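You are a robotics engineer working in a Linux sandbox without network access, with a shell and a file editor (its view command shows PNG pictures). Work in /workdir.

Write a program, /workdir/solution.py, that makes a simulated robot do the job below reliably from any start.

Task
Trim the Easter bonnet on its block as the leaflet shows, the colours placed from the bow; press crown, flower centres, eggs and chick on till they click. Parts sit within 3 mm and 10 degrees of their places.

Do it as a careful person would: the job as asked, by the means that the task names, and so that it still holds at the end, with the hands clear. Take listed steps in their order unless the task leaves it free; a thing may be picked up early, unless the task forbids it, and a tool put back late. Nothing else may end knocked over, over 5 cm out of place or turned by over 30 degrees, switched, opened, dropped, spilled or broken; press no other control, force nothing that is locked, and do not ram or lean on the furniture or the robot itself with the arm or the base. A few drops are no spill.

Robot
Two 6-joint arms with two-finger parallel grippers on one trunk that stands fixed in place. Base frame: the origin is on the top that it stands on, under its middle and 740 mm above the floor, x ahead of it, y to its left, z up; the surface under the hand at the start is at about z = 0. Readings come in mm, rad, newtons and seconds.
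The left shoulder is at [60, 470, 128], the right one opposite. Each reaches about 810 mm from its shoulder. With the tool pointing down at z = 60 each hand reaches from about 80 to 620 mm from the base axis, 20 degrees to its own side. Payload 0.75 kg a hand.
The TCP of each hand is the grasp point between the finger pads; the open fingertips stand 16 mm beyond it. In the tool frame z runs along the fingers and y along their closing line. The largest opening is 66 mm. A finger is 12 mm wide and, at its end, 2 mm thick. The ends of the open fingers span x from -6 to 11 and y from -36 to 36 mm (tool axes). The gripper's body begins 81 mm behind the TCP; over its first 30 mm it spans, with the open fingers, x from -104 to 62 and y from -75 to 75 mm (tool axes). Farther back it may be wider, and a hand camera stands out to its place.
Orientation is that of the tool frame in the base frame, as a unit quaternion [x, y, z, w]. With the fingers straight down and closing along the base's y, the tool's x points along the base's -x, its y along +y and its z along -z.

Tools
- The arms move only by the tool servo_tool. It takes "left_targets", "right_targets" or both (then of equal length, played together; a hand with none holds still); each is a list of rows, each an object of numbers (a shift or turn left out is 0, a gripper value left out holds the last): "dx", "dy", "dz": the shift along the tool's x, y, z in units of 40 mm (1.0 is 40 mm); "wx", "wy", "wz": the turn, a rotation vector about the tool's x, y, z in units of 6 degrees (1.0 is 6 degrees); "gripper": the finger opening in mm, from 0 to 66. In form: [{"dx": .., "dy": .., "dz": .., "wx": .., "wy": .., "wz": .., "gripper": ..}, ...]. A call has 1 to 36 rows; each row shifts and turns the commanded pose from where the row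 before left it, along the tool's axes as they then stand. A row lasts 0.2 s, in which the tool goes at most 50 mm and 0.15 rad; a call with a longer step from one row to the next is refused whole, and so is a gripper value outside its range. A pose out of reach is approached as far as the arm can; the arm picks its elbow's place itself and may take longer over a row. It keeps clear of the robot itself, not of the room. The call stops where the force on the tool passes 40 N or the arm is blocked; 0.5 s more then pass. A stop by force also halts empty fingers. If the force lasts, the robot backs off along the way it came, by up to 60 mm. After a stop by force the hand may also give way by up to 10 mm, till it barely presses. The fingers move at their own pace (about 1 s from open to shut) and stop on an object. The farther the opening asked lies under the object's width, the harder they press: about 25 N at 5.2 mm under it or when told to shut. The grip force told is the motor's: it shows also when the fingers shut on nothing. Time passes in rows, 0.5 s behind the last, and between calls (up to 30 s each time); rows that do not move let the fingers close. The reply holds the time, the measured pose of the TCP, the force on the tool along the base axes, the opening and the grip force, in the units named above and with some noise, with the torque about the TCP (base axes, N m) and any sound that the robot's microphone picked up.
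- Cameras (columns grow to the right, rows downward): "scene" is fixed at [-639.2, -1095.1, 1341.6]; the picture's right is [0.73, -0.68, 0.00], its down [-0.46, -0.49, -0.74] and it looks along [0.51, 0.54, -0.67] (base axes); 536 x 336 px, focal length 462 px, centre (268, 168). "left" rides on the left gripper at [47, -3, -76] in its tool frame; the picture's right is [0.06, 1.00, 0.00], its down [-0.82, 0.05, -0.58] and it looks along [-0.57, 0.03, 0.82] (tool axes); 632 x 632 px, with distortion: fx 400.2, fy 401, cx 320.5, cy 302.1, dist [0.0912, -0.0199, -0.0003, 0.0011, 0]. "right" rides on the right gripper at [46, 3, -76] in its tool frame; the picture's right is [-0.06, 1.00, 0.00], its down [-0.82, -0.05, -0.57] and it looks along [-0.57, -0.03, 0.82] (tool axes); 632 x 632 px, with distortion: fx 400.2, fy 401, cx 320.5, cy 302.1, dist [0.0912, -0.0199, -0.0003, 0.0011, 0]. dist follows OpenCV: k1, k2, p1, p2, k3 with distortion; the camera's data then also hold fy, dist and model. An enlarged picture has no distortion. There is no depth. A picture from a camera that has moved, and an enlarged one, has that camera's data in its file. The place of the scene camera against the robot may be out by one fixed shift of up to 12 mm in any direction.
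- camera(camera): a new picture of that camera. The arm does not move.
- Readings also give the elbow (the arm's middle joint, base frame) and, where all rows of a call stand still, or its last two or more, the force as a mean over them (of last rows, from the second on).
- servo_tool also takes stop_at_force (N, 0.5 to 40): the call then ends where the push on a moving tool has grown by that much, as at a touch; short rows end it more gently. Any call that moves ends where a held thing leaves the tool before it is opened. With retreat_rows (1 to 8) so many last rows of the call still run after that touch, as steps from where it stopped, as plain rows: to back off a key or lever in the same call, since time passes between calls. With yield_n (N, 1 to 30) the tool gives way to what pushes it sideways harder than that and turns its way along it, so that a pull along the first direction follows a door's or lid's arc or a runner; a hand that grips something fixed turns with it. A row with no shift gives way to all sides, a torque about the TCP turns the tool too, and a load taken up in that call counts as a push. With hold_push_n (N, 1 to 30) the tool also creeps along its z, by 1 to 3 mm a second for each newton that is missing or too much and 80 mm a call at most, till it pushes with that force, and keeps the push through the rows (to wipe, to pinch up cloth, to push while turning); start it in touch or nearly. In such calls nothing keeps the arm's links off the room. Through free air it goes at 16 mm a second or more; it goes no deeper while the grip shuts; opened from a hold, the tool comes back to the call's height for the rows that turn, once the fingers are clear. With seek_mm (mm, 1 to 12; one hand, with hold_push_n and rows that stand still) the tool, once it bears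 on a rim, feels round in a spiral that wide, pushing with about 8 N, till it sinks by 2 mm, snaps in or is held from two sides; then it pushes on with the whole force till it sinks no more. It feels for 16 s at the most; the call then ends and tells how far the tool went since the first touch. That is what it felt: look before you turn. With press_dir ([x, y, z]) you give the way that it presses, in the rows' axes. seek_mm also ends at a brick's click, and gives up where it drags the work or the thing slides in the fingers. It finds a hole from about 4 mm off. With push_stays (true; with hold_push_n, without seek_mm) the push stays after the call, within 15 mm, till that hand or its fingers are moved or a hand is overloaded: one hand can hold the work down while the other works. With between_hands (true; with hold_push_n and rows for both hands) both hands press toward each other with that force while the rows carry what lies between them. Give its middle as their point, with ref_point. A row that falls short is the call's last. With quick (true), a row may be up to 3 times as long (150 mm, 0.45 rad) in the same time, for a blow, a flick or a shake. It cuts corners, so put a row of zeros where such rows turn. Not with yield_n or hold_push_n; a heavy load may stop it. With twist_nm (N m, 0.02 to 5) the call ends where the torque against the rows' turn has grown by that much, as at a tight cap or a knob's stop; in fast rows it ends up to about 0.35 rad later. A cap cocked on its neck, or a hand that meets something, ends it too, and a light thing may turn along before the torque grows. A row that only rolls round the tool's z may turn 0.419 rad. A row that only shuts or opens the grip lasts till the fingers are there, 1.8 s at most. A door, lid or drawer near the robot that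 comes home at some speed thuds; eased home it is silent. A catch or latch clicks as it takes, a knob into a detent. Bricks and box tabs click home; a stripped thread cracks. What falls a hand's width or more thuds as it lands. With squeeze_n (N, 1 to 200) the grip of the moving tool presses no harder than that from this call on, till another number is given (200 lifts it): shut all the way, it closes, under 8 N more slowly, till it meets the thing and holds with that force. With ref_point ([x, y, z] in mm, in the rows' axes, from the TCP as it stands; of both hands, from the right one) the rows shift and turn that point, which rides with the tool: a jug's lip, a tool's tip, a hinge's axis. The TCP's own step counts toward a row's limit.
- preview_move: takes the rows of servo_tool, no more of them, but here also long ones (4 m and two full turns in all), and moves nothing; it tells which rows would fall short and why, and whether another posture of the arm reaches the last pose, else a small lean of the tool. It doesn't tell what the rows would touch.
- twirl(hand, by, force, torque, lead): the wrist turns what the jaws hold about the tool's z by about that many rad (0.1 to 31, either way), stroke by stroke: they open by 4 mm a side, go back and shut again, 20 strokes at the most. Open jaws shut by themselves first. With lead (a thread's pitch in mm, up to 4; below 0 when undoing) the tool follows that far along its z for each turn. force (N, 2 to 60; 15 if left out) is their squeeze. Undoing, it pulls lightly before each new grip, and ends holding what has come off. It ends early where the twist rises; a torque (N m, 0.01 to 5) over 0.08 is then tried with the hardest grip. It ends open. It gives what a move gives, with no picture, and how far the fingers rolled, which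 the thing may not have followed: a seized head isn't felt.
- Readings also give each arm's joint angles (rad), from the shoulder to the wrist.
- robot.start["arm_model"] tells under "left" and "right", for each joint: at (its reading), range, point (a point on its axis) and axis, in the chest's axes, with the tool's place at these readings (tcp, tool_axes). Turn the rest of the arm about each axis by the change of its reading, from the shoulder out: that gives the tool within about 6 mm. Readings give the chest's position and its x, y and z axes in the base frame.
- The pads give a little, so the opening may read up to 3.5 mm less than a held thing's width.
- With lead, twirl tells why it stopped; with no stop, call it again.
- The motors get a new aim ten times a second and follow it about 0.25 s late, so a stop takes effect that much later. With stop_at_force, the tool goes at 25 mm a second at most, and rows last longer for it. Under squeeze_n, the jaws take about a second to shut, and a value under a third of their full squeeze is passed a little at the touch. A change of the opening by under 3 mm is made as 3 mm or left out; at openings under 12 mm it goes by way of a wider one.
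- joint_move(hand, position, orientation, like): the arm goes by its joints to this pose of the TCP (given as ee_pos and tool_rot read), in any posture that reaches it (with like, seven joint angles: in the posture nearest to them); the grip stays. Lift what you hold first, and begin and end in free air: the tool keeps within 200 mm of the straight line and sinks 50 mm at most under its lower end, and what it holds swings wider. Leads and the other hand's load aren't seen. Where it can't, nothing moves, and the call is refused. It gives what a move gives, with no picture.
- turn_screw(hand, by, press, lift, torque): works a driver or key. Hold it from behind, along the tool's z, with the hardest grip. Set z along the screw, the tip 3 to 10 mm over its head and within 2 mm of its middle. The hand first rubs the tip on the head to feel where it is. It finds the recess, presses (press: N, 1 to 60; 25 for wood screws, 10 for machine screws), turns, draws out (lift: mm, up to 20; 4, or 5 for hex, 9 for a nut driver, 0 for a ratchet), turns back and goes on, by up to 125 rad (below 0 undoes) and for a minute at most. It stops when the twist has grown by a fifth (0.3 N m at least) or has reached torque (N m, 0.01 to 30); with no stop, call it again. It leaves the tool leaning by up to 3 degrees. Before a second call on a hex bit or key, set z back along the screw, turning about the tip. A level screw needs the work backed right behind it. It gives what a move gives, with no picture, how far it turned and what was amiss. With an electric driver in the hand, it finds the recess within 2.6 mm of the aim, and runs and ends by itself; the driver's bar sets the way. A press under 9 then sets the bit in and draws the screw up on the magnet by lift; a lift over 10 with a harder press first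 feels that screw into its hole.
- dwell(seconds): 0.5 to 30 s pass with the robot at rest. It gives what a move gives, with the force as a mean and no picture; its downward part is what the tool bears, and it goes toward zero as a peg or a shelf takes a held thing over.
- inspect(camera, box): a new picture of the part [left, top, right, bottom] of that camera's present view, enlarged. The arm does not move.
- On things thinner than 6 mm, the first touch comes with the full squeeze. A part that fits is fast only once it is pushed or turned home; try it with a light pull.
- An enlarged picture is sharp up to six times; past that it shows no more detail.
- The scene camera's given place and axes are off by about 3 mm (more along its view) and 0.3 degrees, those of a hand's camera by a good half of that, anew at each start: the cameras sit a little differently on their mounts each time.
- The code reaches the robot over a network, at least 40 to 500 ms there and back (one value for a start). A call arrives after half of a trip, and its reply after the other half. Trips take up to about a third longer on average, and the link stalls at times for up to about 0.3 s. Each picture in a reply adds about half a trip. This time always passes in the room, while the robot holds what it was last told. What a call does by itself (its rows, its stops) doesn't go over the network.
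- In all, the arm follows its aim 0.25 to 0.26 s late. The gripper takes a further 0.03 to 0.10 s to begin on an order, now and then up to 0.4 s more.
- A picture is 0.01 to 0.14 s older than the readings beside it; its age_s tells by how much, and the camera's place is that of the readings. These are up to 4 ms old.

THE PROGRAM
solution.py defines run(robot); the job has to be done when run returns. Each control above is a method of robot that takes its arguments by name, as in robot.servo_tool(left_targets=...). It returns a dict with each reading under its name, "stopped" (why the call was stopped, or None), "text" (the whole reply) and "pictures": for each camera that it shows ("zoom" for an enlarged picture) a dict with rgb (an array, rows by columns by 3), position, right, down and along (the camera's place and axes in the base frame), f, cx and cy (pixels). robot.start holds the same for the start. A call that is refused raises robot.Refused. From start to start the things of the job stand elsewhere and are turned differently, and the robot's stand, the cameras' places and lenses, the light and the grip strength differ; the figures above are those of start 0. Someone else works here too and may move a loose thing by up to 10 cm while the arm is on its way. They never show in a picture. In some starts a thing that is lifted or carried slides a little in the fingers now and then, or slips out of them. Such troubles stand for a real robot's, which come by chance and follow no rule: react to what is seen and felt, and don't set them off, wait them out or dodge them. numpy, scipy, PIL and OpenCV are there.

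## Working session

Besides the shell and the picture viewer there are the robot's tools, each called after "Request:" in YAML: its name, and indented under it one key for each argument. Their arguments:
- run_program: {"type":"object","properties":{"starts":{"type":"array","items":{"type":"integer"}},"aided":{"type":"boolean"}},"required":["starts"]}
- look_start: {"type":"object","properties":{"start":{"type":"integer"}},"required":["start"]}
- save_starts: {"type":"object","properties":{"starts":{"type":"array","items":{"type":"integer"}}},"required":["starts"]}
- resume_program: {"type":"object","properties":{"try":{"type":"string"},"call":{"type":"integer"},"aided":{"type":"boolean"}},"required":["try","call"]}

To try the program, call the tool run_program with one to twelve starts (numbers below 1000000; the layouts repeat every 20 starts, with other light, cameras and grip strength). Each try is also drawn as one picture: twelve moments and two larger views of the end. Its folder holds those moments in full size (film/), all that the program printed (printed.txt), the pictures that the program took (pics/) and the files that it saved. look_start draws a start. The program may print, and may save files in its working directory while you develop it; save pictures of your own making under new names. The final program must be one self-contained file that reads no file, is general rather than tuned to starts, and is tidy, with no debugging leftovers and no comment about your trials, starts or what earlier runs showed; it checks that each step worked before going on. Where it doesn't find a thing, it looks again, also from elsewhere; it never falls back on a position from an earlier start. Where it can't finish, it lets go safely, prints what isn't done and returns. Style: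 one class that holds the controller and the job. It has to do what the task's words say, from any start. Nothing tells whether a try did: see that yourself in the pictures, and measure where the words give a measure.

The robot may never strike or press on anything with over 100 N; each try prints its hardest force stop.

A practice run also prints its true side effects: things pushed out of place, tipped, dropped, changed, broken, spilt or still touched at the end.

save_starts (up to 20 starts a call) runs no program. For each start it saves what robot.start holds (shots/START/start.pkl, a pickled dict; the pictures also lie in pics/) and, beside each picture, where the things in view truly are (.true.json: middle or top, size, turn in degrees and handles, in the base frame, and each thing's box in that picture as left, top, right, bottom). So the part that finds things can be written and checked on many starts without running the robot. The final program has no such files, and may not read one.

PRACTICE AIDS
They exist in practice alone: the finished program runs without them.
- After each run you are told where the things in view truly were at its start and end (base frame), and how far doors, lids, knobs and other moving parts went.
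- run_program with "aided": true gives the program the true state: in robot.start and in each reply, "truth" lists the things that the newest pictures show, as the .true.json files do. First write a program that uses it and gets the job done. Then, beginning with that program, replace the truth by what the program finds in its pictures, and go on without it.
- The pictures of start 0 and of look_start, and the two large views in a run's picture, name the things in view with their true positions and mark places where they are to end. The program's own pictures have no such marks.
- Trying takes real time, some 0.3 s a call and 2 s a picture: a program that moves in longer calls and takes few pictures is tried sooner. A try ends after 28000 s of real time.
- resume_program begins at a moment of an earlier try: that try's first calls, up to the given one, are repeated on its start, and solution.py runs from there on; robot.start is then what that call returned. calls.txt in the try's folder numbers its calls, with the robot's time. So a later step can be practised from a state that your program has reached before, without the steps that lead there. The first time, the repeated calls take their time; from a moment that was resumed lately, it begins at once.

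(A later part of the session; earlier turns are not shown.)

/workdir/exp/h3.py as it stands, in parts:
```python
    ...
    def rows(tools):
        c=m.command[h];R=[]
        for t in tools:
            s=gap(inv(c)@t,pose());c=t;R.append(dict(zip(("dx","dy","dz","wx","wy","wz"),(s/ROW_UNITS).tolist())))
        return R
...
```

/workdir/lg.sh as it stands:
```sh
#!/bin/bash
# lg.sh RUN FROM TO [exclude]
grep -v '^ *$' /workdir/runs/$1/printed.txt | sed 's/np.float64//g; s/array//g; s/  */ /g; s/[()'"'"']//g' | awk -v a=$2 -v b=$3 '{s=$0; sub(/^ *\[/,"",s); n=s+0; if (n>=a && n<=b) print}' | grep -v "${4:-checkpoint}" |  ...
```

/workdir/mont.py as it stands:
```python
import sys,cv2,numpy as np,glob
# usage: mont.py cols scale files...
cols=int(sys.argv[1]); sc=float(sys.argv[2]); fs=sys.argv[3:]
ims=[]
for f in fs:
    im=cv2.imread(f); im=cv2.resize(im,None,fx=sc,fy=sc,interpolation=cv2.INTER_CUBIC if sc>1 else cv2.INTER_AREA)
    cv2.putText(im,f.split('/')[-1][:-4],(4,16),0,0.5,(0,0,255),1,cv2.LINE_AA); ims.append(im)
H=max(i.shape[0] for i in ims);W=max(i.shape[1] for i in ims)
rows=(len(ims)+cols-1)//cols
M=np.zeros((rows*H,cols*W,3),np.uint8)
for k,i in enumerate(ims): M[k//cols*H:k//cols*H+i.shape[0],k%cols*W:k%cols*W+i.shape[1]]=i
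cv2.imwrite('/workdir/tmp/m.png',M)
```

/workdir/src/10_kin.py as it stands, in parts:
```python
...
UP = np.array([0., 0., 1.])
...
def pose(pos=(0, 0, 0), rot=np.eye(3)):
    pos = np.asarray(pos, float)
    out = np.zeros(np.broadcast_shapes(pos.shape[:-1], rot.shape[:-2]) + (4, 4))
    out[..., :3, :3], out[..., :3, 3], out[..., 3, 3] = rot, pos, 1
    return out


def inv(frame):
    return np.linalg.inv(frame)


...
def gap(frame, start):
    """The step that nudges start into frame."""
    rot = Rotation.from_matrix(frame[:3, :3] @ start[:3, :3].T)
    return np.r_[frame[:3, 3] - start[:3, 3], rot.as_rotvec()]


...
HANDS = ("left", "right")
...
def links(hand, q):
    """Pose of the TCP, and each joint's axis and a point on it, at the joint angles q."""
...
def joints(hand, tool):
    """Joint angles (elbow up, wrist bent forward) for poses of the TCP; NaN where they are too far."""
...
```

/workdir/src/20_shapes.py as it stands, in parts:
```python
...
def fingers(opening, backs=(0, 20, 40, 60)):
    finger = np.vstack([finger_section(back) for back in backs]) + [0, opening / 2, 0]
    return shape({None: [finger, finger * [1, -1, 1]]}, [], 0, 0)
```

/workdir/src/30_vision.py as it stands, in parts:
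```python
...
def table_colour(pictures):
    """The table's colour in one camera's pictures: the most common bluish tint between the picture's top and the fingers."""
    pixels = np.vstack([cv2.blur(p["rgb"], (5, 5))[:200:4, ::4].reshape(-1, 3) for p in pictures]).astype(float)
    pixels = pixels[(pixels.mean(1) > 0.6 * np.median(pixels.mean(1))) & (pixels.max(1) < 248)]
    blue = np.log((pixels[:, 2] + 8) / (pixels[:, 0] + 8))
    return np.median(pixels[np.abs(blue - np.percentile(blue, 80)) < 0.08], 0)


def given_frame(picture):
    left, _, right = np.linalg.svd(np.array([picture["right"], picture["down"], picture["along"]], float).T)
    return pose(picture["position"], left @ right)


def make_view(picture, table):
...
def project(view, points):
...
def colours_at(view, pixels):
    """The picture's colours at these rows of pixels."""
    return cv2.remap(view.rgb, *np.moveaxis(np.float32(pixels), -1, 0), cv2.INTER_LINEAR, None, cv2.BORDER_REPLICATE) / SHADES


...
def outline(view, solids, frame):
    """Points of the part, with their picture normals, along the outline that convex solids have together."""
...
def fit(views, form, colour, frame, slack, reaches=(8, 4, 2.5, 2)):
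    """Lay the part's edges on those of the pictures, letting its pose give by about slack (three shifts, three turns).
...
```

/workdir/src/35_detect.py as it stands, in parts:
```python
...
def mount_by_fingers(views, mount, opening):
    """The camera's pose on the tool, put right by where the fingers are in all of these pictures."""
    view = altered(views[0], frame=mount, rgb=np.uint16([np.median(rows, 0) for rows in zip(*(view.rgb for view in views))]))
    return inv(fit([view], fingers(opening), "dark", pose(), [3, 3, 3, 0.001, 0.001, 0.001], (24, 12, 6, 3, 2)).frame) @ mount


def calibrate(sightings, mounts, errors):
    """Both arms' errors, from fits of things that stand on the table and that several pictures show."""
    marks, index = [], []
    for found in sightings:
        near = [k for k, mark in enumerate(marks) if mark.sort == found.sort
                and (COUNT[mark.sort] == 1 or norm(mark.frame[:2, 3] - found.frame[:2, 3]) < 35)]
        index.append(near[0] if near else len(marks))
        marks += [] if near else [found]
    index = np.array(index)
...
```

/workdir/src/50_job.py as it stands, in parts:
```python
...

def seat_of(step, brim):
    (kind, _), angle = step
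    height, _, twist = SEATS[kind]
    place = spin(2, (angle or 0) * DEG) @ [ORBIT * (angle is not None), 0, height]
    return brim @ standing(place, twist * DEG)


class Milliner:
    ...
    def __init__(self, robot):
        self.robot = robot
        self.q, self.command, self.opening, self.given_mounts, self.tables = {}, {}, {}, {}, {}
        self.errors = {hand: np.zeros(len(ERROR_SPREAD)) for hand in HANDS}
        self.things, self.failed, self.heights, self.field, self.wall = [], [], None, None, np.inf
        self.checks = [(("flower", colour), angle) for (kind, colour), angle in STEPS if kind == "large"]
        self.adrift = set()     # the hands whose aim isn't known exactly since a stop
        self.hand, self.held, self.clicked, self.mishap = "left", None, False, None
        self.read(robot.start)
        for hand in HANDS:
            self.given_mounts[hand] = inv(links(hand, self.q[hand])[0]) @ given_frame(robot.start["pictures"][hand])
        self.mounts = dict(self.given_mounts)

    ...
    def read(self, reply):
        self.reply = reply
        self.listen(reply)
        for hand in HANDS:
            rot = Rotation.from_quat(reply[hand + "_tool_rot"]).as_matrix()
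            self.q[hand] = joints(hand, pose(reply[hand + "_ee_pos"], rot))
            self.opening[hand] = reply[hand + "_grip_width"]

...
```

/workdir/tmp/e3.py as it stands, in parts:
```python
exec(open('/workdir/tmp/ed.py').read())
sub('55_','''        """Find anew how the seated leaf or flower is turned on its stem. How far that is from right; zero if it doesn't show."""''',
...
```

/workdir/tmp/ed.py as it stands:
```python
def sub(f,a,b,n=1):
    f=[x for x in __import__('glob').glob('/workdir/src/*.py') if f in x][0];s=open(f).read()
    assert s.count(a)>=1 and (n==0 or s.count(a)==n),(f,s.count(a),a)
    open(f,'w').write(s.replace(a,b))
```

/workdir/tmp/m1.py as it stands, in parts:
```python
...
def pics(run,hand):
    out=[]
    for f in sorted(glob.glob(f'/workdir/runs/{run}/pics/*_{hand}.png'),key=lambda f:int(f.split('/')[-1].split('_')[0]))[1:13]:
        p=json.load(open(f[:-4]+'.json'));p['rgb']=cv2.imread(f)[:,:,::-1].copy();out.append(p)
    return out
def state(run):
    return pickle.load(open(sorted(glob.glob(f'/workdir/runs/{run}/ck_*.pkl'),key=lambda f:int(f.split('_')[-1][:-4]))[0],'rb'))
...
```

View /workdir/tmp/m.png

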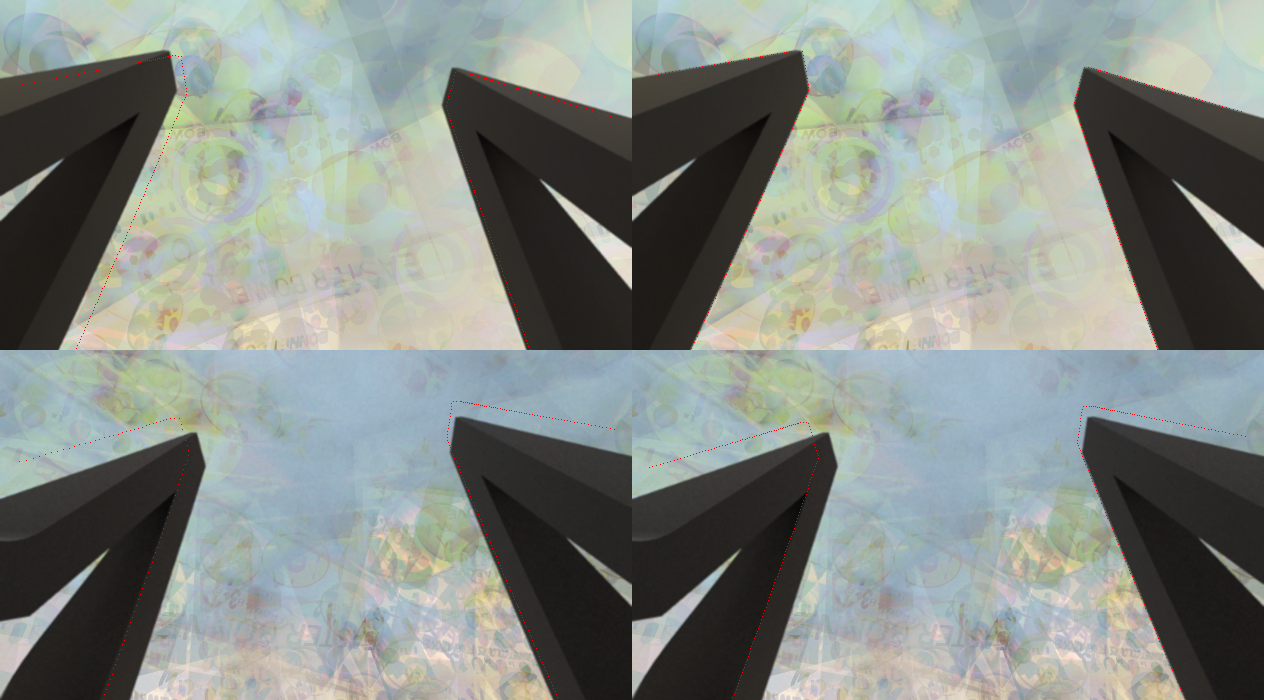

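```bash
cd /workdir; python - <<'E'
exec(open('tmp/ed.py').read())
sub('35_','''    return inv(fit([view], fingers(opening), "dark", pose(), [3, 3, 3, 0.001, 0.001, 0.001], (24, 12, 6, 3, 2)).frame) @ mount
''','''    starts = pose([(x, y, 0) for x, y in product(range(-6, 7, 3), repeat=2)])
    fits = [fit([view], fingers(opening), "dark", start, [3, 3, 3, 0.001, 0.001, 0.001], (12, 12, 6, 3, 2)) for start in starts]
    best = max(fits, key=lambda found: found.points)
    print("mount", round(best.share, 2), best.points, sorted(round(f.points) for f in fits), best.frame[:3, 3].round(1))
    return inv(best.frame) @ mount
''')
sub('50_','''            self.given_mounts[hand] = inv(links(hand, self.q[hand])[0]) @ given_frame(robot.start["pictures"][hand])
''','''            self.command[hand] = read_tool(robot.start, hand)
            self.given_mounts[hand] = inv(self.command[hand]) @ given_frame(robot.start["pictures"][hand])
''')
sub('50_','''            rot = Rotation.from_quat(reply[hand + "_tool_rot"]).as_matrix()
            self.q[hand] = joints(hand, pose(reply[hand + "_ee_pos"], rot))
''','''            self.q[hand] = joints(hand, read_tool(reply, hand))
''')
sub('50_','''def seat_of(step''','''def read_tool(reply, hand):
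    return pose(reply[hand + "_ee_pos"], Rotation.from_quat(reply[hand + "_tool_rot"]).as_matrix())


def seat_of(step''')
E
cat > tmp/m2.py <<'E'
__name__='x';exec(open('/workdir/tmp/m1.py').read())
import time
for r in sorted(glob.glob('/workdir/runs/069_start*')+glob.glob('/workdir/runs/072_start*')):
    run=r.split('/')[-1]
    if not glob.glob(r+'/ck_*'): continue
    d=state(run)
    for hand in HANDS:
        P=pics(run,hand);t=table_colour(P);V=[make_view(p,t) for p in P];t0=time.time()
        m=mount_by_fingers(V,d['given_mounts'][hand],66);print('     ',run,hand,gap(m,d['mounts'][hand])[:3],round(time.time()-t0,1))
E
python tmp/m2.py | paste - - | cut -c1-230 | sed 's/\[\([0-9]*\),.*, \([0-9]*\), \([0-9]*, [0-9]*, [0-9]*, [0-9]*\)\]/[\1..\2 \3]/'
```

```text
mount 0.55 242.0 [35..202 208, 208, 224, 242] [ 0.5 -2.9 -3.9]	      069_start1 left [-3.88  2.78  7.52] 1.0
mount 0.79 281.0 [38..219 235, 281, 281, 281] [-1.3  0.3  0. ]	      069_start1 right [0.   0.   0.01] 1.0
mount 0.74 331.0 [21..203 209, 324, 325, 331] [ 0.1 -0.1 -1.3]	      069_start22 left [0.   0.   0.01] 0.9
mount 0.78 275.0 [20..203 274, 274, 275, 275] [ 0.9  0.1 -0.7]	      069_start22 right [-0.01  0.    0.02] 1.0
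mount 0.79 276.0 [22..204 211, 276, 276, 276] [-0.8  3.2  0.6]	      069_start25 left [-0.  0.  0.] 0.9
mount 0.78 273.0 [40..238 239, 272, 273, 273] [ 0.5  0.7 -0.2]	      069_start25 right [0. 0. 0.] 1.0
mount 0.76 267.0 [34..204 264, 265, 266, 267] [-0.9 -0.8  0.1]	      069_start29 left [0. 0. 0.] 1.0
mount 0.73 255.0 [25..201 248, 249, 250, 255] [-1.   0.3 -0.9]	      069_start29 right [ 0.07 -0.07 -0.29] 0.9
mount 0.79 356.0 [39..204 356, 356, 356, 356] [0.6 1.4 0.5]	      069_start31 left [0. 0. 0.] 0.9
mount 0.78 275.0 [31..202 206, 275, 275, 275] [0.  0.6 0.1]	      069_start31 right [-0.    0.    0.01] 0.7
mount 0.79 353.0 [26..202 211, 351, 352, 353] [2.1 0.3 0.2]	      069_start34 left [0.01 0.   0.05] 0.7
mount 0.71 251.0 [47..247 247, 249, 250, 251] [-0.8  1.8  0.1]	      069_start34 right [ 0. -0.  0.] 0.8
mount 0.78 352.0 [32..208 218, 313, 314, 352] [-0.4  1.9 -0.2]	      069_start36 left [ 0.02 -0.04  0.19] 0.7
mount 0.77 274.0 [36..199 274, 274, 274, 274] [-1.4 -0.5 -0.5]	      069_start36 right [0. 0. 0.] 0.8
mount 0.79 279.0 [22..202 254, 279, 279, 279] [ 0.5 -0.2  1.6]	      069_start37 left [ 0.    0.   -0.01] 0.9
mount 0.73 325.0 [42..201 207, 265, 318, 325] [ 2.8  0.3 -2.7]	      069_start37 right [-0.  0.  0.] 0.6
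mount 0.45 201.0 [29..191 193, 193, 196, 201] [ 3.  -1.4  0.1]	      069_start38 left [-4.86  2.8   0.99] 0.9
mount 0.78 274.0 [24..222 224, 273, 274, 274] [-0.7  2.7 -0.5]	      069_start38 right [-0.01  0.    0.02] 1.0
mount 0.5 226.0 [28..188 203, 211, 214, 226] [-3.3 -0.3 -2.5]	      069_start39 left [0.61 0.05 4.06] 0.7
mount 0.78 274.0 [21..224 251, 268, 269, 274] [0.8 0.5 0.3]	      069_start39 right [ 0.43 -0.41 -1.52] 1.0
mount 0.71 250.0 [29..237 243, 248, 248, 250] [-0.6 -2.4 -0. ]	      069_start4 left [-0.  0.  0.] 0.9
mount 0.7 318.0 [25..170 312, 313, 318, 318] [ 0.  -2.3 -1.7]	      069_start4 right [ 0.   -0.   -0.01] 0.9
mount 0.75 268.0 [25..212 213, 267, 267, 268] [-1.6 -0.   1.1]	      069_start43 left [-0. -0. -0.] 1.0
mount 0.73 324.0 [29..188 194, 203, 204, 324] [ 0.9 -0.9 -2.6]	      069_start43 right [-0. -0. -0.] 0.7
mount 0.79 351.0 [29..243 350, 351, 351, 351] [ 1.5 -1.7 -1.3]	      072_start20 left [0. 0. 0.] 0.9
mount 0.48 219.0 [43..200 204, 206, 215, 219] [-0.5 -0.6 -0.5]	      072_start20 right [-0.13  0.01 -0.66] 1.0
mount 0.72 323.0 [35..242 243, 249, 307, 323] [ 1.7 -1.  -0.7]	      072_start26 left [0.01 0.01 0.04] 0.9
mount 0.73 327.0 [18..202 204, 316, 316, 327] [ 0.1 -0.1 -2.1]	      072_start26 right [ 0.13 -0.02 -0.64] 1.1
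mount 0.86 388.0 [33..205 388, 388, 388, 388] [ 0.6 -1.   0. ]	      072_start27 left [ 0.  0. -0.] 0.9
mount 0.66 235.0 [51..200 213, 235, 235, 235] [-1.4  0.1  0. ]	      072_start27 right [ 0.  0. -0.] 1.0
mount 0.5 226.0 [21..202 207, 212, 222, 226] [-1.4  0.4 -1.4]	      072_start28 left [0.76 0.07 4.64] 1.0
mount 0.6 266.0 [54..173 174, 196, 202, 266] [ 0.7  0.9 -1.9]	      072_start28 right [ 0. -0. -0.] 1.0
mount 0.5 222.0 [28..182 192, 212, 218, 222] [ 3.5  3.6 -1. ]	      072_start30 left [-5.29 -2.66  3.34] 0.9
mount 0.79 281.0 [36..221 281, 281, 281, 281] [-1.4  0.7  0.9]	      072_start30 right [-0.    0.   -0.01] 0.9
mount 0.79 280.0 [41..206 211, 257, 280, 280] [-0.7 -1.8  1.6]	      072_start32 left [ 0.  0. -0.] 1.0
mount 0.72 251.0 [30..218 241, 250, 251, 251] [-0.9  0.4 -0.7]	      072_start32 right [ 0. -0.  0.] 0.7
mount 0.59 257.0 [18..247 250, 252, 254, 257] [ 4.2 -5.8 -1.9]	      072_start33 left [-4.98  2.81  2.2 ] 1.0
mount 0.76 200.0 [28..183 183, 199, 199, 200] [-2.9  0.3  1.7]	      072_start33 right [ 0. -0. -0.] 0.8
mount 0.78 354.0 [27..352 352, 352, 353, 354] [-0.8  0.2 -1.1]	      072_start35 left [ 0.   -0.   -0.01] 0.8
mount 0.79 281.0 [24..201 280, 280, 281, 281] [-2.1 -1.8 -0.9]	      072_start35 right [-0.  0.  0.] 0.9
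mount 0.84 370.0 [38..206 368, 369, 369, 370] [ 1.9 -0.4 -2.1]	      072_start41 left [-0.  0.  0.] 0.8
mount 0.7 317.0 [30..202 204, 274, 274, 317] [ 0.5 -0.4 -1.9]	      072_start41 right [-0.  0.  0.] 1.0
mount 0.74 337.0 [49..199 201, 335, 335, 337] [-1.1  0.4 -0.2]	      072_start44 left [ 0.    0.   -0.02] 0.8
mount 0.79 286.0 [23..183 195, 284, 284, 286] [-2.4 -0.4  0.8]	      072_start44 right [ 0.   -0.   -0.01] 0.7
mount 0.47 211.0 [26..188 191, 207, 211, 211] [ 2.7 -1.9  0.3]	      072_start51 left [-4.98  2.78  1.03] 0.7
mount 0.58 257.0 [18..204 236, 236, 237, 257] [-0.5 -0.6 -3. ]	      072_start51 right [ 0.8  -0.05  4.7 ] 0.5
```

```bash
cd /workdir; python - <<'E'
exec(open('tmp/ed.py').read())
s=open('src/35_detect.py').read()
a=s.index('    starts = pose([(x, y, 0) for x, y in product');b=s.index('def calibrate')
s=s[:a]+'''    form, shifts = fingers(opening), np.array(list(product(range(-8, 9), repeat=3)))
    points, normals = (rows[::3] for rows in outline(view, form.solids[None], pose()))
    pixels = project(view, points + shifts[:, None])
    outer, inner = (np.minimum(colours_at(view, pixels + side * normals).mean(-1), 80) for side in (4, -4))
    start = pose(shifts[np.argmax(np.sum(outer - inner, 1))])
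    best = fit([view], form, "dark", start, [3, 3, 3, 0.001, 0.001, 0.001], (6, 4, 3, 2))
    print("mount", round(best.share, 2), best.points, start[:3, 3], best.frame[:3, 3].round(1))
    return inv(best.frame) @ mount


'''+s[b:]
open('src/35_detect.py','w').write(s)
E
python tmp/m2.py | paste - - | cut -c1-230
```

```text
mount 0.79 208.0 [-4.  0.  4.] [-3.4 -0.2  3.7]	      069_start1 left [ 0.01 -0.01 -0.04] 0.5
mount 0.79 282.0 [-1.  0. -1.] [-1.3  0.3  0. ]	      069_start1 right [0.   0.   0.02] 0.3
mount 0.68 306.0 [ 0.  0. -2.] [ 0.1 -0.1 -1.4]	      069_start22 left [0.01 0.02 0.06] 0.4
mount 0.57 253.0 [ 1.  0. -3.] [ 0.5  0.1 -2.8]	      069_start22 right [ 0.31 -0.06  2.02] 0.4
mount 0.79 276.0 [-1.  3. -1.] [-0.8  3.2  0.6]	      069_start25 left [-0.  0. -0.] 0.4
mount 0.78 273.0 [ 1.  1. -1.] [ 0.5  0.7 -0.2]	      069_start25 right [-0.    0.    0.02] 0.4
mount 0.76 265.0 [-1. -1. -1.] [-1.  -0.8  0.1]	      069_start29 left [ 0.01  0.   -0.02] 0.4
mount 0.71 246.0 [-1.  0. -2.] [-0.9  0.2 -1.6]	      069_start29 right [-0.06  0.07  0.4 ] 0.4
mount 0.79 356.0 [ 1.  1. -1.] [0.6 1.4 0.5]	      069_start31 left [ 0.    0.   -0.01] 0.5
mount 0.57 201.0 [ 0.  1. -2.] [-0.2  0.6 -1.4]	      069_start31 right [ 0.24 -0.04  1.46] 0.4
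mount 0.79 352.0 [ 2.  0. -1.] [2.1 0.3 0.2]	      069_start34 left [0.02 0.01 0.08] 0.3
mount 0.76 268.0 [ 0.  2. -1.] [-0.5  1.6 -0.7]	      069_start34 right [-0.27  0.27  0.83] 0.4
mount 0.74 334.0 [ 0.  2. -3.] [-0.4  1.9 -0.4]	      069_start36 left [ 0.07 -0.01  0.38] 0.4
mount 0.77 274.0 [-1. -1. -1.] [-1.4 -0.5 -0.5]	      069_start36 right [0. 0. 0.] 0.3
mount 0.79 279.0 [0. 0. 1.] [ 0.5 -0.2  1.6]	      069_start37 left [ 0.    0.   -0.02] 0.5
mount 0.75 332.0 [ 3.  0. -4.] [ 2.8  0.3 -2.8]	      069_start37 right [-0.02  0.02  0.09] 0.4
mount 0.72 183.0 [-2.  1.  0.] [-1.8  1.4  1.1]	      069_start38 left [-0. -0. -0.] 0.5
mount 0.78 274.0 [-1.  3. -1.] [-0.7  2.7 -0.5]	      069_start38 right [-0.   -0.    0.01] 0.3
mount 0.77 198.0 [-2.  0.  0.] [-2.6 -0.3  1.8]	      069_start39 left [-0.07 -0.02 -0.23] 0.4
mount 0.6 269.0 [ 1.  1. -1.] [ 1.3  0.1 -1.2]	      069_start39 right [-0.    0.01 -0.  ] 0.4
mount 0.71 249.0 [ 0. -3.  0.] [-0.6 -2.4 -0. ]	      069_start4 left [-0.  0.  0.] 0.5
mount 0.71 322.0 [ 0. -2. -3.] [ 0.  -2.3 -1.7]	      069_start4 right [-0.02  0.02  0.06] 0.3
mount 0.75 266.0 [-2.  0.  0.] [-1.6 -0.   1.1]	      069_start43 left [-0.   -0.    0.02] 0.5
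mount 0.78 347.0 [ 1. -1. -5.] [ 0.9 -0.9 -2.9]	      069_start43 right [-0.01  0.03  0.31] 0.4
mount 0.79 351.0 [ 2. -2. -3.] [ 1.5 -1.7 -1.3]	      072_start20 left [-0.    0.    0.01] 0.4
mount 0.75 202.0 [-5.  2.  1.] [-5.5  2.   3.3]	      072_start20 right [ 4.88 -2.58 -4.45] 0.4
mount 0.67 300.0 [ 2. -1. -3.] [ 1.7 -1.  -0.8]	      072_start26 left [0.03 0.02 0.13] 0.5
mount 0.71 318.0 [ 0.  0. -3.] [ 0.2 -0.2 -2.7]	      072_start26 right [-0.   -0.    0.01] 0.4
mount 0.86 388.0 [ 0. -1.  0.] [ 0.6 -1.   0. ]	      072_start27 left [ 0. -0. -0.] 0.5
mount 0.61 216.0 [-1.  0. -3.] [-1.6  0.1 -1. ]	      072_start27 right [ 0.17 -0.    0.95] 0.4
mount 0.78 202.0 [-1.  0.  2.] [-0.6  0.4  3.3]	      072_start28 left [ 0.    0.   -0.01] 0.5
mount 0.67 295.0 [ 1.  0. -5.] [ 1.1  0.5 -3.4]	      072_start28 right [-0.43  0.42  1.53] 0.4
mount 0.63 161.0 [-2.  1.  3.] [-1.8  0.9  2.3]	      072_start30 left [0.   0.   0.02] 0.3
mount 0.79 281.0 [-1.  1.  0.] [-1.4  0.7  0.9]	      072_start30 right [ 0.    0.   -0.01] 0.3
mount 0.79 280.0 [-1. -2.  1.] [-0.7 -1.8  1.6]	      072_start32 left [ 0.  0. -0.] 0.3
mount 0.71 250.0 [-1.  0. -1.] [-0.9  0.4 -0.7]	      072_start32 right [ 0. -0. -0.] 0.4
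mount 0.72 253.0 [-1. -3.  0.] [-0.7 -3.   0.3]	      072_start33 left [-0.01 -0.    0.  ] 0.3
mount 0.76 199.0 [-3.  0.  1.] [-2.9  0.3  1.7]	      072_start33 right [ 0.   -0.   -0.01] 0.2
mount 0.78 352.0 [-1.  0. -2.] [-0.8  0.2 -1.1]	      072_start35 left [-0.  0.  0.] 0.3
mount 0.79 281.0 [-2. -2. -2.] [-2.1 -1.9 -0.9]	      072_start35 right [-0.    0.    0.01] 0.2
mount 0.81 356.0 [ 2.  0. -3.] [ 1.9 -0.4 -2.3]	      072_start41 left [-0.03 -0.04  0.19] 0.4
mount 0.7 317.0 [ 1.  0. -2.] [ 0.5 -0.4 -1.9]	      072_start41 right [-0. -0.  0.] 0.3
mount 0.75 340.0 [-1.  0. -2.] [-1.   0.4 -0.2]	      072_start44 left [-0.02 -0.01  0.04] 0.4
mount 0.79 283.0 [-2.  0.  0.] [-2.4 -0.4  0.8]	      072_start44 right [ 0. -0. -0.] 0.4
mount 0.73 187.0 [-2.  1.  0.] [-2.2  0.9  1.4]	      072_start51 left [-0.01 -0.01 -0.05] 0.5
mount 0.67 238.0 [ 0. -1.  1.] [ 0.4 -0.6  1.7]	      072_start51 right [ 0.   -0.   -0.03] 0.3
```

```bash
cd /workdir; python - <<'E'
exec(open('tmp/ed.py').read())
sub('35_','''    start = pose(shifts[np.argmax(np.sum(outer - inner, 1))])
    best = fit([view], form, "dark", start, [3, 3, 3, 0.001, 0.001, 0.001], (6, 4, 3, 2))
    print("mount", round(best.share, 2), best.points, start[:3, 3], best.frame[:3, 3].round(1))
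''','''    starts = pose(shifts[np.argmax(np.sum(outer - inner, 1))] + np.outer(range(-1, 5), UP))
    fits = [fit([view], form, "dark", start, [3, 3, 3, 0.001, 0.001, 0.001], (6, 4, 3, 2)) for start in starts]
    best = max(fits, key=lambda found: found.share)
    print("mount", [round(float(f.share), 2) for f in fits], best.points, best.frame[:3, 3].round(1))
''')
E
python tmp/m2.py | paste - - | cut -c1-230
```

```text
mount [0.79, 0.79, 0.79, 0.79, 0.79, 0.79] 208.0 [-3.4 -0.2  3.7]	      069_start1 left [ 0.   -0.   -0.02] 0.4
mount [0.79, 0.79, 0.79, 0.79, 0.55, 0.48] 282.0 [-1.3  0.3  0. ]	      069_start1 right [0.   0.   0.02] 0.6
mount [0.66, 0.68, 0.73, 0.67, 0.64, 0.63] 325.0 [ 0.1 -0.1 -1.3]	      069_start22 left [0.01 0.01 0.03] 0.8
mount [0.78, 0.57, 0.78, 0.78, 0.78, 0.78] 275.0 [ 0.9  0.1 -0.8]	      069_start22 right [-0.01  0.01  0.03] 0.5
mount [0.79, 0.79, 0.79, 0.79, 0.79, 0.79] 276.0 [-0.8  3.2  0.6]	      069_start25 left [-0.  0. -0.] 0.5
mount [0.78, 0.78, 0.78, 0.78, 0.48, 0.53] 274.0 [ 0.5  0.7 -0.2]	      069_start25 right [-0.    0.    0.05] 0.5
mount [0.77, 0.76, 0.76, 0.76, 0.75, 0.47] 267.0 [-0.9 -0.8  0.1]	      069_start29 left [-0.   -0.01  0.03] 0.6
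mount [0.48, 0.71, 0.72, 0.72, 0.72, 0.71] 252.0 [-1.   0.3 -1. ]	      069_start29 right [ 0.06 -0.07 -0.27] 0.4
mount [0.79, 0.79, 0.79, 0.79, 0.79, 0.49] 357.0 [0.6 1.4 0.5]	      069_start31 left [ 0.    0.   -0.01] 0.7
mount [0.78, 0.57, 0.78, 0.78, 0.78, 0.78] 275.0 [0.  0.6 0.1]	      069_start31 right [-0.    0.    0.02] 0.7
mount [0.78, 0.79, 0.78, 0.78, 0.78, 0.76] 352.0 [2.1 0.3 0.2]	      069_start34 left [0.02 0.01 0.08] 0.6
mount [0.76, 0.76, 0.67, 0.51, 0.46, 0.46] 268.0 [-0.5  1.6 -0.7]	      069_start34 right [-0.27  0.27  0.83] 0.4
mount [0.66, 0.74, 0.79, 0.69, 0.68, 0.67] 355.0 [-0.4  1.9 -0.3]	      069_start36 left [ 0.03 -0.03  0.25] 0.5
mount [0.77, 0.77, 0.77, 0.77, 0.46, 0.46] 275.0 [-1.4 -0.5 -0.5]	      069_start36 right [-0.    0.    0.03] 0.5
mount [0.79, 0.79, 0.79, 0.79, 0.79, 0.79] 279.0 [ 0.5 -0.2  1.6]	      069_start37 left [ 0.    0.   -0.01] 0.6
mount [0.75, 0.75, 0.75, 0.75, 0.55, 0.55] 333.0 [ 2.8  0.3 -2.8]	      069_start37 right [-0.02  0.02  0.09] 0.4
mount [0.72, 0.72, 0.72, 0.72, 0.73, 0.73] 186.0 [-1.8  1.4  1.1]	      069_start38 left [ 0.01  0.   -0.04] 0.6
mount [0.78, 0.78, 0.78, 0.78, 0.79, 0.51] 276.0 [-0.7  2.7 -0.5]	      069_start38 right [-0.   -0.01 -0.01] 0.6
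mount [0.65, 0.77, 0.65, 0.64, 0.64, 0.64] 198.0 [-2.6 -0.3  1.8]	      069_start39 left [-0.07 -0.02 -0.23] 0.4
mount [0.78, 0.6, 0.79, 0.78, 0.79, 0.78] 277.0 [0.8 0.5 0.3]	      069_start39 right [ 0.43 -0.41 -1.51] 0.5
mount [0.71, 0.71, 0.66, 0.66, 0.51, 0.48] 250.0 [-0.6 -2.4 -0. ]	      069_start4 left [-0.  0.  0.] 0.6
mount [0.7, 0.71, 0.71, 0.7, 0.68, 0.7] 322.0 [ 0.  -2.3 -1.7]	      069_start4 right [-0.02  0.02  0.06] 0.4
mount [0.75, 0.75, 0.75, 0.75, 0.75, 0.74] 268.0 [-1.6 -0.   1.1]	      069_start43 left [ 0.  0. -0.] 0.6
mount [0.78, 0.78, 0.78, 0.78, 0.77, 0.78] 347.0 [ 0.9 -0.9 -3. ]	      069_start43 right [-0.02  0.04  0.32] 0.5
mount [0.79, 0.79, 0.79, 0.79, 0.79, 0.47] 351.0 [ 1.5 -1.7 -1.3]	      072_start20 left [0.   0.   0.02] 0.5
mount [0.75, 0.75, 0.74, 0.73, 0.74, 0.73] 203.0 [-5.5  2.   3.3]	      072_start20 right [ 4.88 -2.58 -4.45] 0.4
mount [0.67, 0.67, 0.67, 0.7, 0.76, 0.55] 339.0 [ 1.7 -1.  -0.6]	      072_start26 left [-0.01 -0.01 -0.06] 0.5
mount [0.76, 0.71, 0.75, 0.74, 0.74, 0.73] 339.0 [ 0.1 -0.1 -2.2]	      072_start26 right [ 0.11 -0.01 -0.54] 0.4
mount [0.86, 0.86, 0.86, 0.86, 0.86, 0.86] 388.0 [ 0.6 -1.   0. ]	      072_start27 left [-0. -0.  0.] 0.6
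mount [0.45, 0.61, 0.61, 0.66, 0.66, 0.66] 235.0 [-1.4  0.1 -0. ]	      072_start27 right [-0.  0. -0.] 0.5
mount [0.78, 0.78, 0.78, 0.78, 0.79, 0.78] 202.0 [-0.6  0.4  3.3]	      072_start28 left [-0.   -0.   -0.01] 0.5
mount [0.66, 0.67, 0.66, 0.66, 0.53, 0.55] 295.0 [ 1.1  0.5 -3.4]	      072_start28 right [-0.43  0.42  1.53] 0.5
mount [0.62, 0.63, 0.62, 0.62, 0.62, 0.48] 161.0 [-1.8  0.9  2.3]	      072_start30 left [0.   0.   0.02] 0.6
mount [0.79, 0.79, 0.79, 0.79, 0.79, 0.47] 282.0 [-1.4  0.7  0.9]	      072_start30 right [ 0.   -0.   -0.02] 0.4
mount [0.79, 0.79, 0.79, 0.79, 0.79, 0.79] 280.0 [-0.7 -1.8  1.6]	      072_start32 left [0.   0.   0.01] 0.4
mount [0.76, 0.71, 0.71, 0.76, 0.72, 0.47] 266.0 [-0.7  0.2 -1.3]	      072_start32 right [-0.2   0.21  0.68] 0.4
mount [0.71, 0.72, 0.78, 0.78, 0.78, 0.78] 276.0 [-0.7 -3.   0.8]	      072_start33 left [-0.02 -0.06 -0.49] 0.6
mount [0.76, 0.76, 0.75, 0.74, 0.74, 0.74] 199.0 [-2.9  0.3  1.7]	      072_start33 right [ 0.   -0.   -0.01] 0.5
mount [0.78, 0.78, 0.78, 0.78, 0.78, 0.79] 355.0 [-0.8  0.2 -1.1]	      072_start35 left [ 0.   -0.   -0.02] 0.5
mount [0.79, 0.79, 0.79, 0.79, 0.79, 0.47] 281.0 [-2.1 -1.9 -0.9]	      072_start35 right [0.   0.   0.01] 0.5
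mount [0.84, 0.81, 0.83, 0.83, 0.84, 0.49] 370.0 [ 1.9 -0.4 -2.1]	      072_start41 left [-0.01  0.    0.02] 0.5
mount [0.71, 0.7, 0.78, 0.78, 0.5, 0.46] 273.0 [ 0.6 -0.4 -1.4]	      072_start41 right [-0.06  0.06 -0.51] 0.5
mount [0.75, 0.75, 0.75, 0.74, 0.74, 0.74] 340.0 [-1.   0.4 -0.3]	      072_start44 left [-0.02 -0.02  0.07] 0.6
mount [0.79, 0.79, 0.79, 0.79, 0.79, 0.49] 286.0 [-2.4 -0.4  0.8]	      072_start44 right [ 0.   -0.   -0.01] 0.5
mount [0.73, 0.73, 0.73, 0.73, 0.73, 0.73] 187.0 [-2.2  0.9  1.4]	      072_start51 left [-0.01 -0.01 -0.05] 0.6
mount [0.67, 0.67, 0.67, 0.67, 0.66, 0.67] 239.0 [ 0.4 -0.7  1.6]	      072_start51 right [-0.    0.01  0.05] 0.5
```

```bash
cd /workdir; python - <<'E'
exec(open('tmp/ed.py').read())
sub('35_','''    best = max(fits, key=lambda found: found.share)
    print("mount", [round(float(f.share), 2) for f in fits], best.points, best.frame[:3, 3].round(1))
    return inv(best.frame) @ mount
''','''    return inv(max(fits, key=lambda found: found.share).frame) @ mount
''')
sub('35_','product(range(-8, 9), repeat=3)','product(range(-9, 10), repeat=3)')
E
for s in 28 30 35 44 51; do echo == $s; grep "MISHAP\|nudge\|thud" runs/072_start$s/printed.txt | cut -c1-230 | sed 's/; the commanded pose is now the measured one//'; done; for s in 26 27 28 30 32 33 35 41 44 51; do echo -n "$s: "; grep DONE runs/072_start$s/printed.txt | awk '{t=$2+0; printf "%d ", t-p; p=t}'; echo; done; grep -h twist runs/072_start*/printed.txt | awk '{x=$NF; if (x>4||x<-4) print}'
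```

```text
== 28
[249 525s l] MISHAP stopped in row 20 (left hand): the held thing left the tool ('leaf', 'green') [241.41  37.63 145.58] @ play:1220 < follow:1238 < travel:1355 < slip_on:1944 < deliver:
[273 573s l] MISHAP stopped in row 4 (left hand): the held thing left the tool ('leaf', 'green') [214.66  27.75  45.6 ] @ play:1220 < follow:1238 < rise:1297 < fetch:2046 < advance:2104 
[482 960s l] MISHAP stopped in row 10 (left hand): the held thing left the tool ('small', 'white') [168.03  62.22 139.24] @ play:1220 < follow:1238 < travel:1355 < slip_on:1944 < deliver
[579 1183s l] MISHAP stopped in row 5 (left hand): the held thing left the tool ('small', 'white') [379.28 269.73 104.1 ] @ play:1220 < shift:1246 < settle:1285 < slip_on:1953 < deliver:
[669 1376s r] MISHAP stopped in row 11 (right hand): the held thing left the tool ('small', 'pink') [485.94 -30.28  86.03] @ play:1220 < follow:1238 < travel:1355 < put:1897 < deliver:20
[947 2156s l] MISHAP stopped in row 14 (left hand): the held thing left the tool ('centre', 'gold') [465.07 331.77  74.49] @ play:1220 < follow:1238 < travel:1355 < put:1897 < deliver:20
[1218 2787s l] nudge -23.81 [471.57 494.11  17.37] left [-26.66 -99.49   0.  ] 0.0
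== 30
[69 202s l] MISHAP the part isn't in the fingers as it was ('brim', 'straw') [310.02 236.57 121.85] @ check_hold:1605 < slip_on:1946 < deliver:2062 < advance:2098 < attempt:2135
[356 808s l] MISHAP the part isn't in the fingers as it was ('leaf', 'green') [282.51 298.34  80.28] @ check_hold:1605 < slip_on:1955 < deliver:2062 < advance:2098 < attempt:2135
== 35
[59 206s r] nudge 6.53 [432.01   6.59   6.45] right [-33.5  -58.02   0.  ] 45.0
[80 273s r] nudge 92.22 [444.19  33.88   7.06] left [-17.34 -64.72   0.  ] 25.0
  [534] TEXT ['heard: thud', 'stopped in row 24 (right hand): the held thing left the tool'] ['heard']
[534 1375s r] MISHAP stopped in row 24 (right hand): the held thing left the tool ('small', 'white') [309.4  -38.72 141.68] @ play:1220 < follow:1238 < travel:1355 < slip_on:1944 < deliv
[601 1557s r] MISHAP stopped in row 6 (right hand): the held thing left the tool ('small', 'pink') [188.96 -30.33  28.16] @ play:1220 < shift:1246 < sink:1250 < lower:1259 < put:1904 < d
[800 2125s r] nudge 53.21 [453.48  10.1    5.4 ] right [18.5  32.04  0.  ] 45.0
[818 2202s l] nudge 14.05 [471.97  30.5    5.77] left [  0. 108.   0.] 25.0
== 44
  [471] TEXT ['heard: thud', 'stopped in row 36 (right hand): the held thing left the tool'] ['heard']
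[471 1157s r] MISHAP stopped in row 36 (right hand): the held thing left the tool ('small', 'white') [444.81 -59.68 143.88] @ play:1220 < follow:1238 < travel:1355 < slip_on:1944 < deliv
[530 1295s r] MISHAP stopped in row 4 (right hand): the held thing left the tool ('small', 'pink') [ 412.81 -139.33   91.42] @ play:1220 < follow:1238 < travel:1355 < put:1897 < deliver:
== 51
[253 647s r] MISHAP the part isn't in the fingers as it was ('leaf', 'green') [270.65 115.71  77.95] @ check_hold:1605 < slip_on:1955 < deliver:2062 < advance:2098 < attempt:2135
[302 770s r] MISHAP the part isn't in the fingers as it was ('leaf', 'green') [266.77 117.92  79.01] @ check_hold:1605 < slip_on:1955 < deliver:2062 < advance:2098 < attempt:2135
[345 868s r] MISHAP the part isn't in the fingers as it was ('leaf', 'green') [268.97 116.72  79.2 ] @ check_hold:1605 < slip_on:1955 < deliver:2062 < advance:2098 < attempt:2135
26: 222 58 64 56 106 108 54 60 57 140 62 189 114 256 205 396 148 151 47 275 
27: 242 87 56 64 58 90 68 66 65 120 58 59 273 176 173 314 290 234 67 301 
28: 217 53 51 46 126 160 71 104 51 51 369 165 407 230 473 345 139 158 49 268 
30: 292 79 61 134 94 246 111 65 118 128 63 198 105 164 263 176 162 218 70 189 
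32: 220 57 61 113 67 91 65 106 59 64 160 82 220 241 226 205 187 496 56 232 
33: 230 66 68 67 138 80 66 93 74 62 70 146 286 262 545 154 156 311 67 263 
35: 423 133 63 84 113 118 90 88 150 75 178 162 201 185 427 254 312 260 65 217 
41: 226 54 74 151 61 123 69 92 71 59 52 66 158 287 125 306 193 73 72 344 
44: 276 84 68 126 145 97 69 89 89 80 139 331 202 317 297 685 249 243 64 407 
51: 263 75 62 110 568 103 121 95 112 136 157 79 205 296 228 200 193 188 68 322 
[1569 3543s l] twist ('small', 'purple') 0.97 1.0 86.0 -10.37
[1590 3585s l] twist ('large', 'lilac') 0.97 0.99 141.0 5.77
[1332 2950s l] twist ('large', 'purple') 0.95 0.98 144.0 -4.31
```

```bash
cd /workdir; W=170 ./lg.sh 072_start51 238 256; W=170 ./lg.sh 072_start51 290 304;  W=170 ./lg.sh 072_start51 333 347; W=170 ./lg.sh 072_start30 340 358; python mont.py 4 0.6 runs/072_start51/d_{253,302,345}.jpg runs/072_start30/d_356.jpg $(ls runs/072_start51/d_24*.jpg | tail -2) runs/072_start30/d_69.jpg
```

```text
[240 623s r] hold 0.72 0.97 [ 0.06 0.07 -0.02 -0.5 -0.19 0.29] 49.0
[240 623s r] bonnet 0.94 50.0 [-0.55 -0.22 -0.9 -0.11 -0.06 0.04] 39.49
[243 627s r] hold 0.74 0.96 [ 0.04 -0.06 -0.01 0.17 0.16 -0.25] 49.0
[243 627s r] bonnet 0.96 102.0 [-0.03 0. -0.27 0.05 0.21 0.01] 39.22
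[248 640s r] settled 3 [-0.43 0.4 -0.02]
[253 647s r] searched
[253 647s r] hold 0.27 0.96 [-4.87 1.26 -1.4 -0.22 -8.79 1.97] 42.9
[253 647s r] MISHAP the part isnt in the fingers as it was leaf, green [270.65 115.71 77.95] @ check_hold:1605 < slip_on:1955 < deliver:2062 < advance:2098 < attempt:2135
[290 742s r] hold 0.72 0.96 [-0. -0.03 0. -0.08 0. -0.13] 53.4
[290 742s r] bonnet 0.96 97.0 [ 0. -0.15 0.01 0.01 -0.07 0.13] 39.4
[299 765s r] settled 6 [-0.84 -0.99 -5.51]
[302 770s r] searched
[302 770s r] hold 0.26 0.96 [-2.95 -0.22 -0.21 2.44 0.23 -1.77] 50.9
[302 770s r] MISHAP the part isnt in the fingers as it was leaf, green [266.77 117.92 79.01] @ check_hold:1605 < slip_on:1955 < deliver:2062 < advance:2098 < attempt:2135
[334 845s r] hold 0.72 0.96 [ 0.07 -0.02 -0.04 0.02 0.22 -0.18] 48.8
[334 845s r] bonnet 0.96 105.0 [-0. -0.01 -0.11 0.01 0.01 0. ] 39.45
[341 863s r] settled 5 [ 0.08 0.14 -2.35]
[345 868s r] searched
[345 868s r] hold 0.26 0.92 [-6.61 -0.41 0.79 -1.15 1.69 -3.18] 42.8
[345 868s r] MISHAP the part isnt in the fingers as it was leaf, green [268.97 116.72 79.2 ] @ check_hold:1605 < slip_on:1955 < deliver:2062 < advance:2098 < attempt:2135
[341 777s l] gripped leaf -0.11 52.9 1.5 [ 1.96 -0.65 0.47]
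[343 780s l] hold 0.74 0.97 [-1.35 0.28 2.13 0.22 -1.85 0.39] 52.9
[345 788s l] hold 0.78 0.97 [-0.18 0.02 0.8 0.3 -0.68 -0.13] 52.9
[345 788s l] bonnet 0.96 98.0 [ 0.23 -0.29 0.06 0.14 -0.07 -0.06] 40.13
[348 792s l] hold 0.79 0.97 [-0.24 0.11 0.62 -0.14 -0.51 0.21] 52.9
[348 792s l] bonnet 0.96 192.0 [-0.1 -0.12 0.04 -0.05 -0.05 -0.01] 40.16
[354 806s l] settled 4 [-0.17 -0.62 -0.5 ]
[356 808s l] searched
[356 808s l] hold 0.3 0.92 [ -4.04 1.46 0.72 1.99 -35.7 0.17] 49.3
[356 808s l] MISHAP the part isnt in the fingers as it was leaf, green [282.51 298.34 80.28] @ check_hold:1605 < slip_on:1955 < deliver:2062 < advance:2098 < attempt:2135
```

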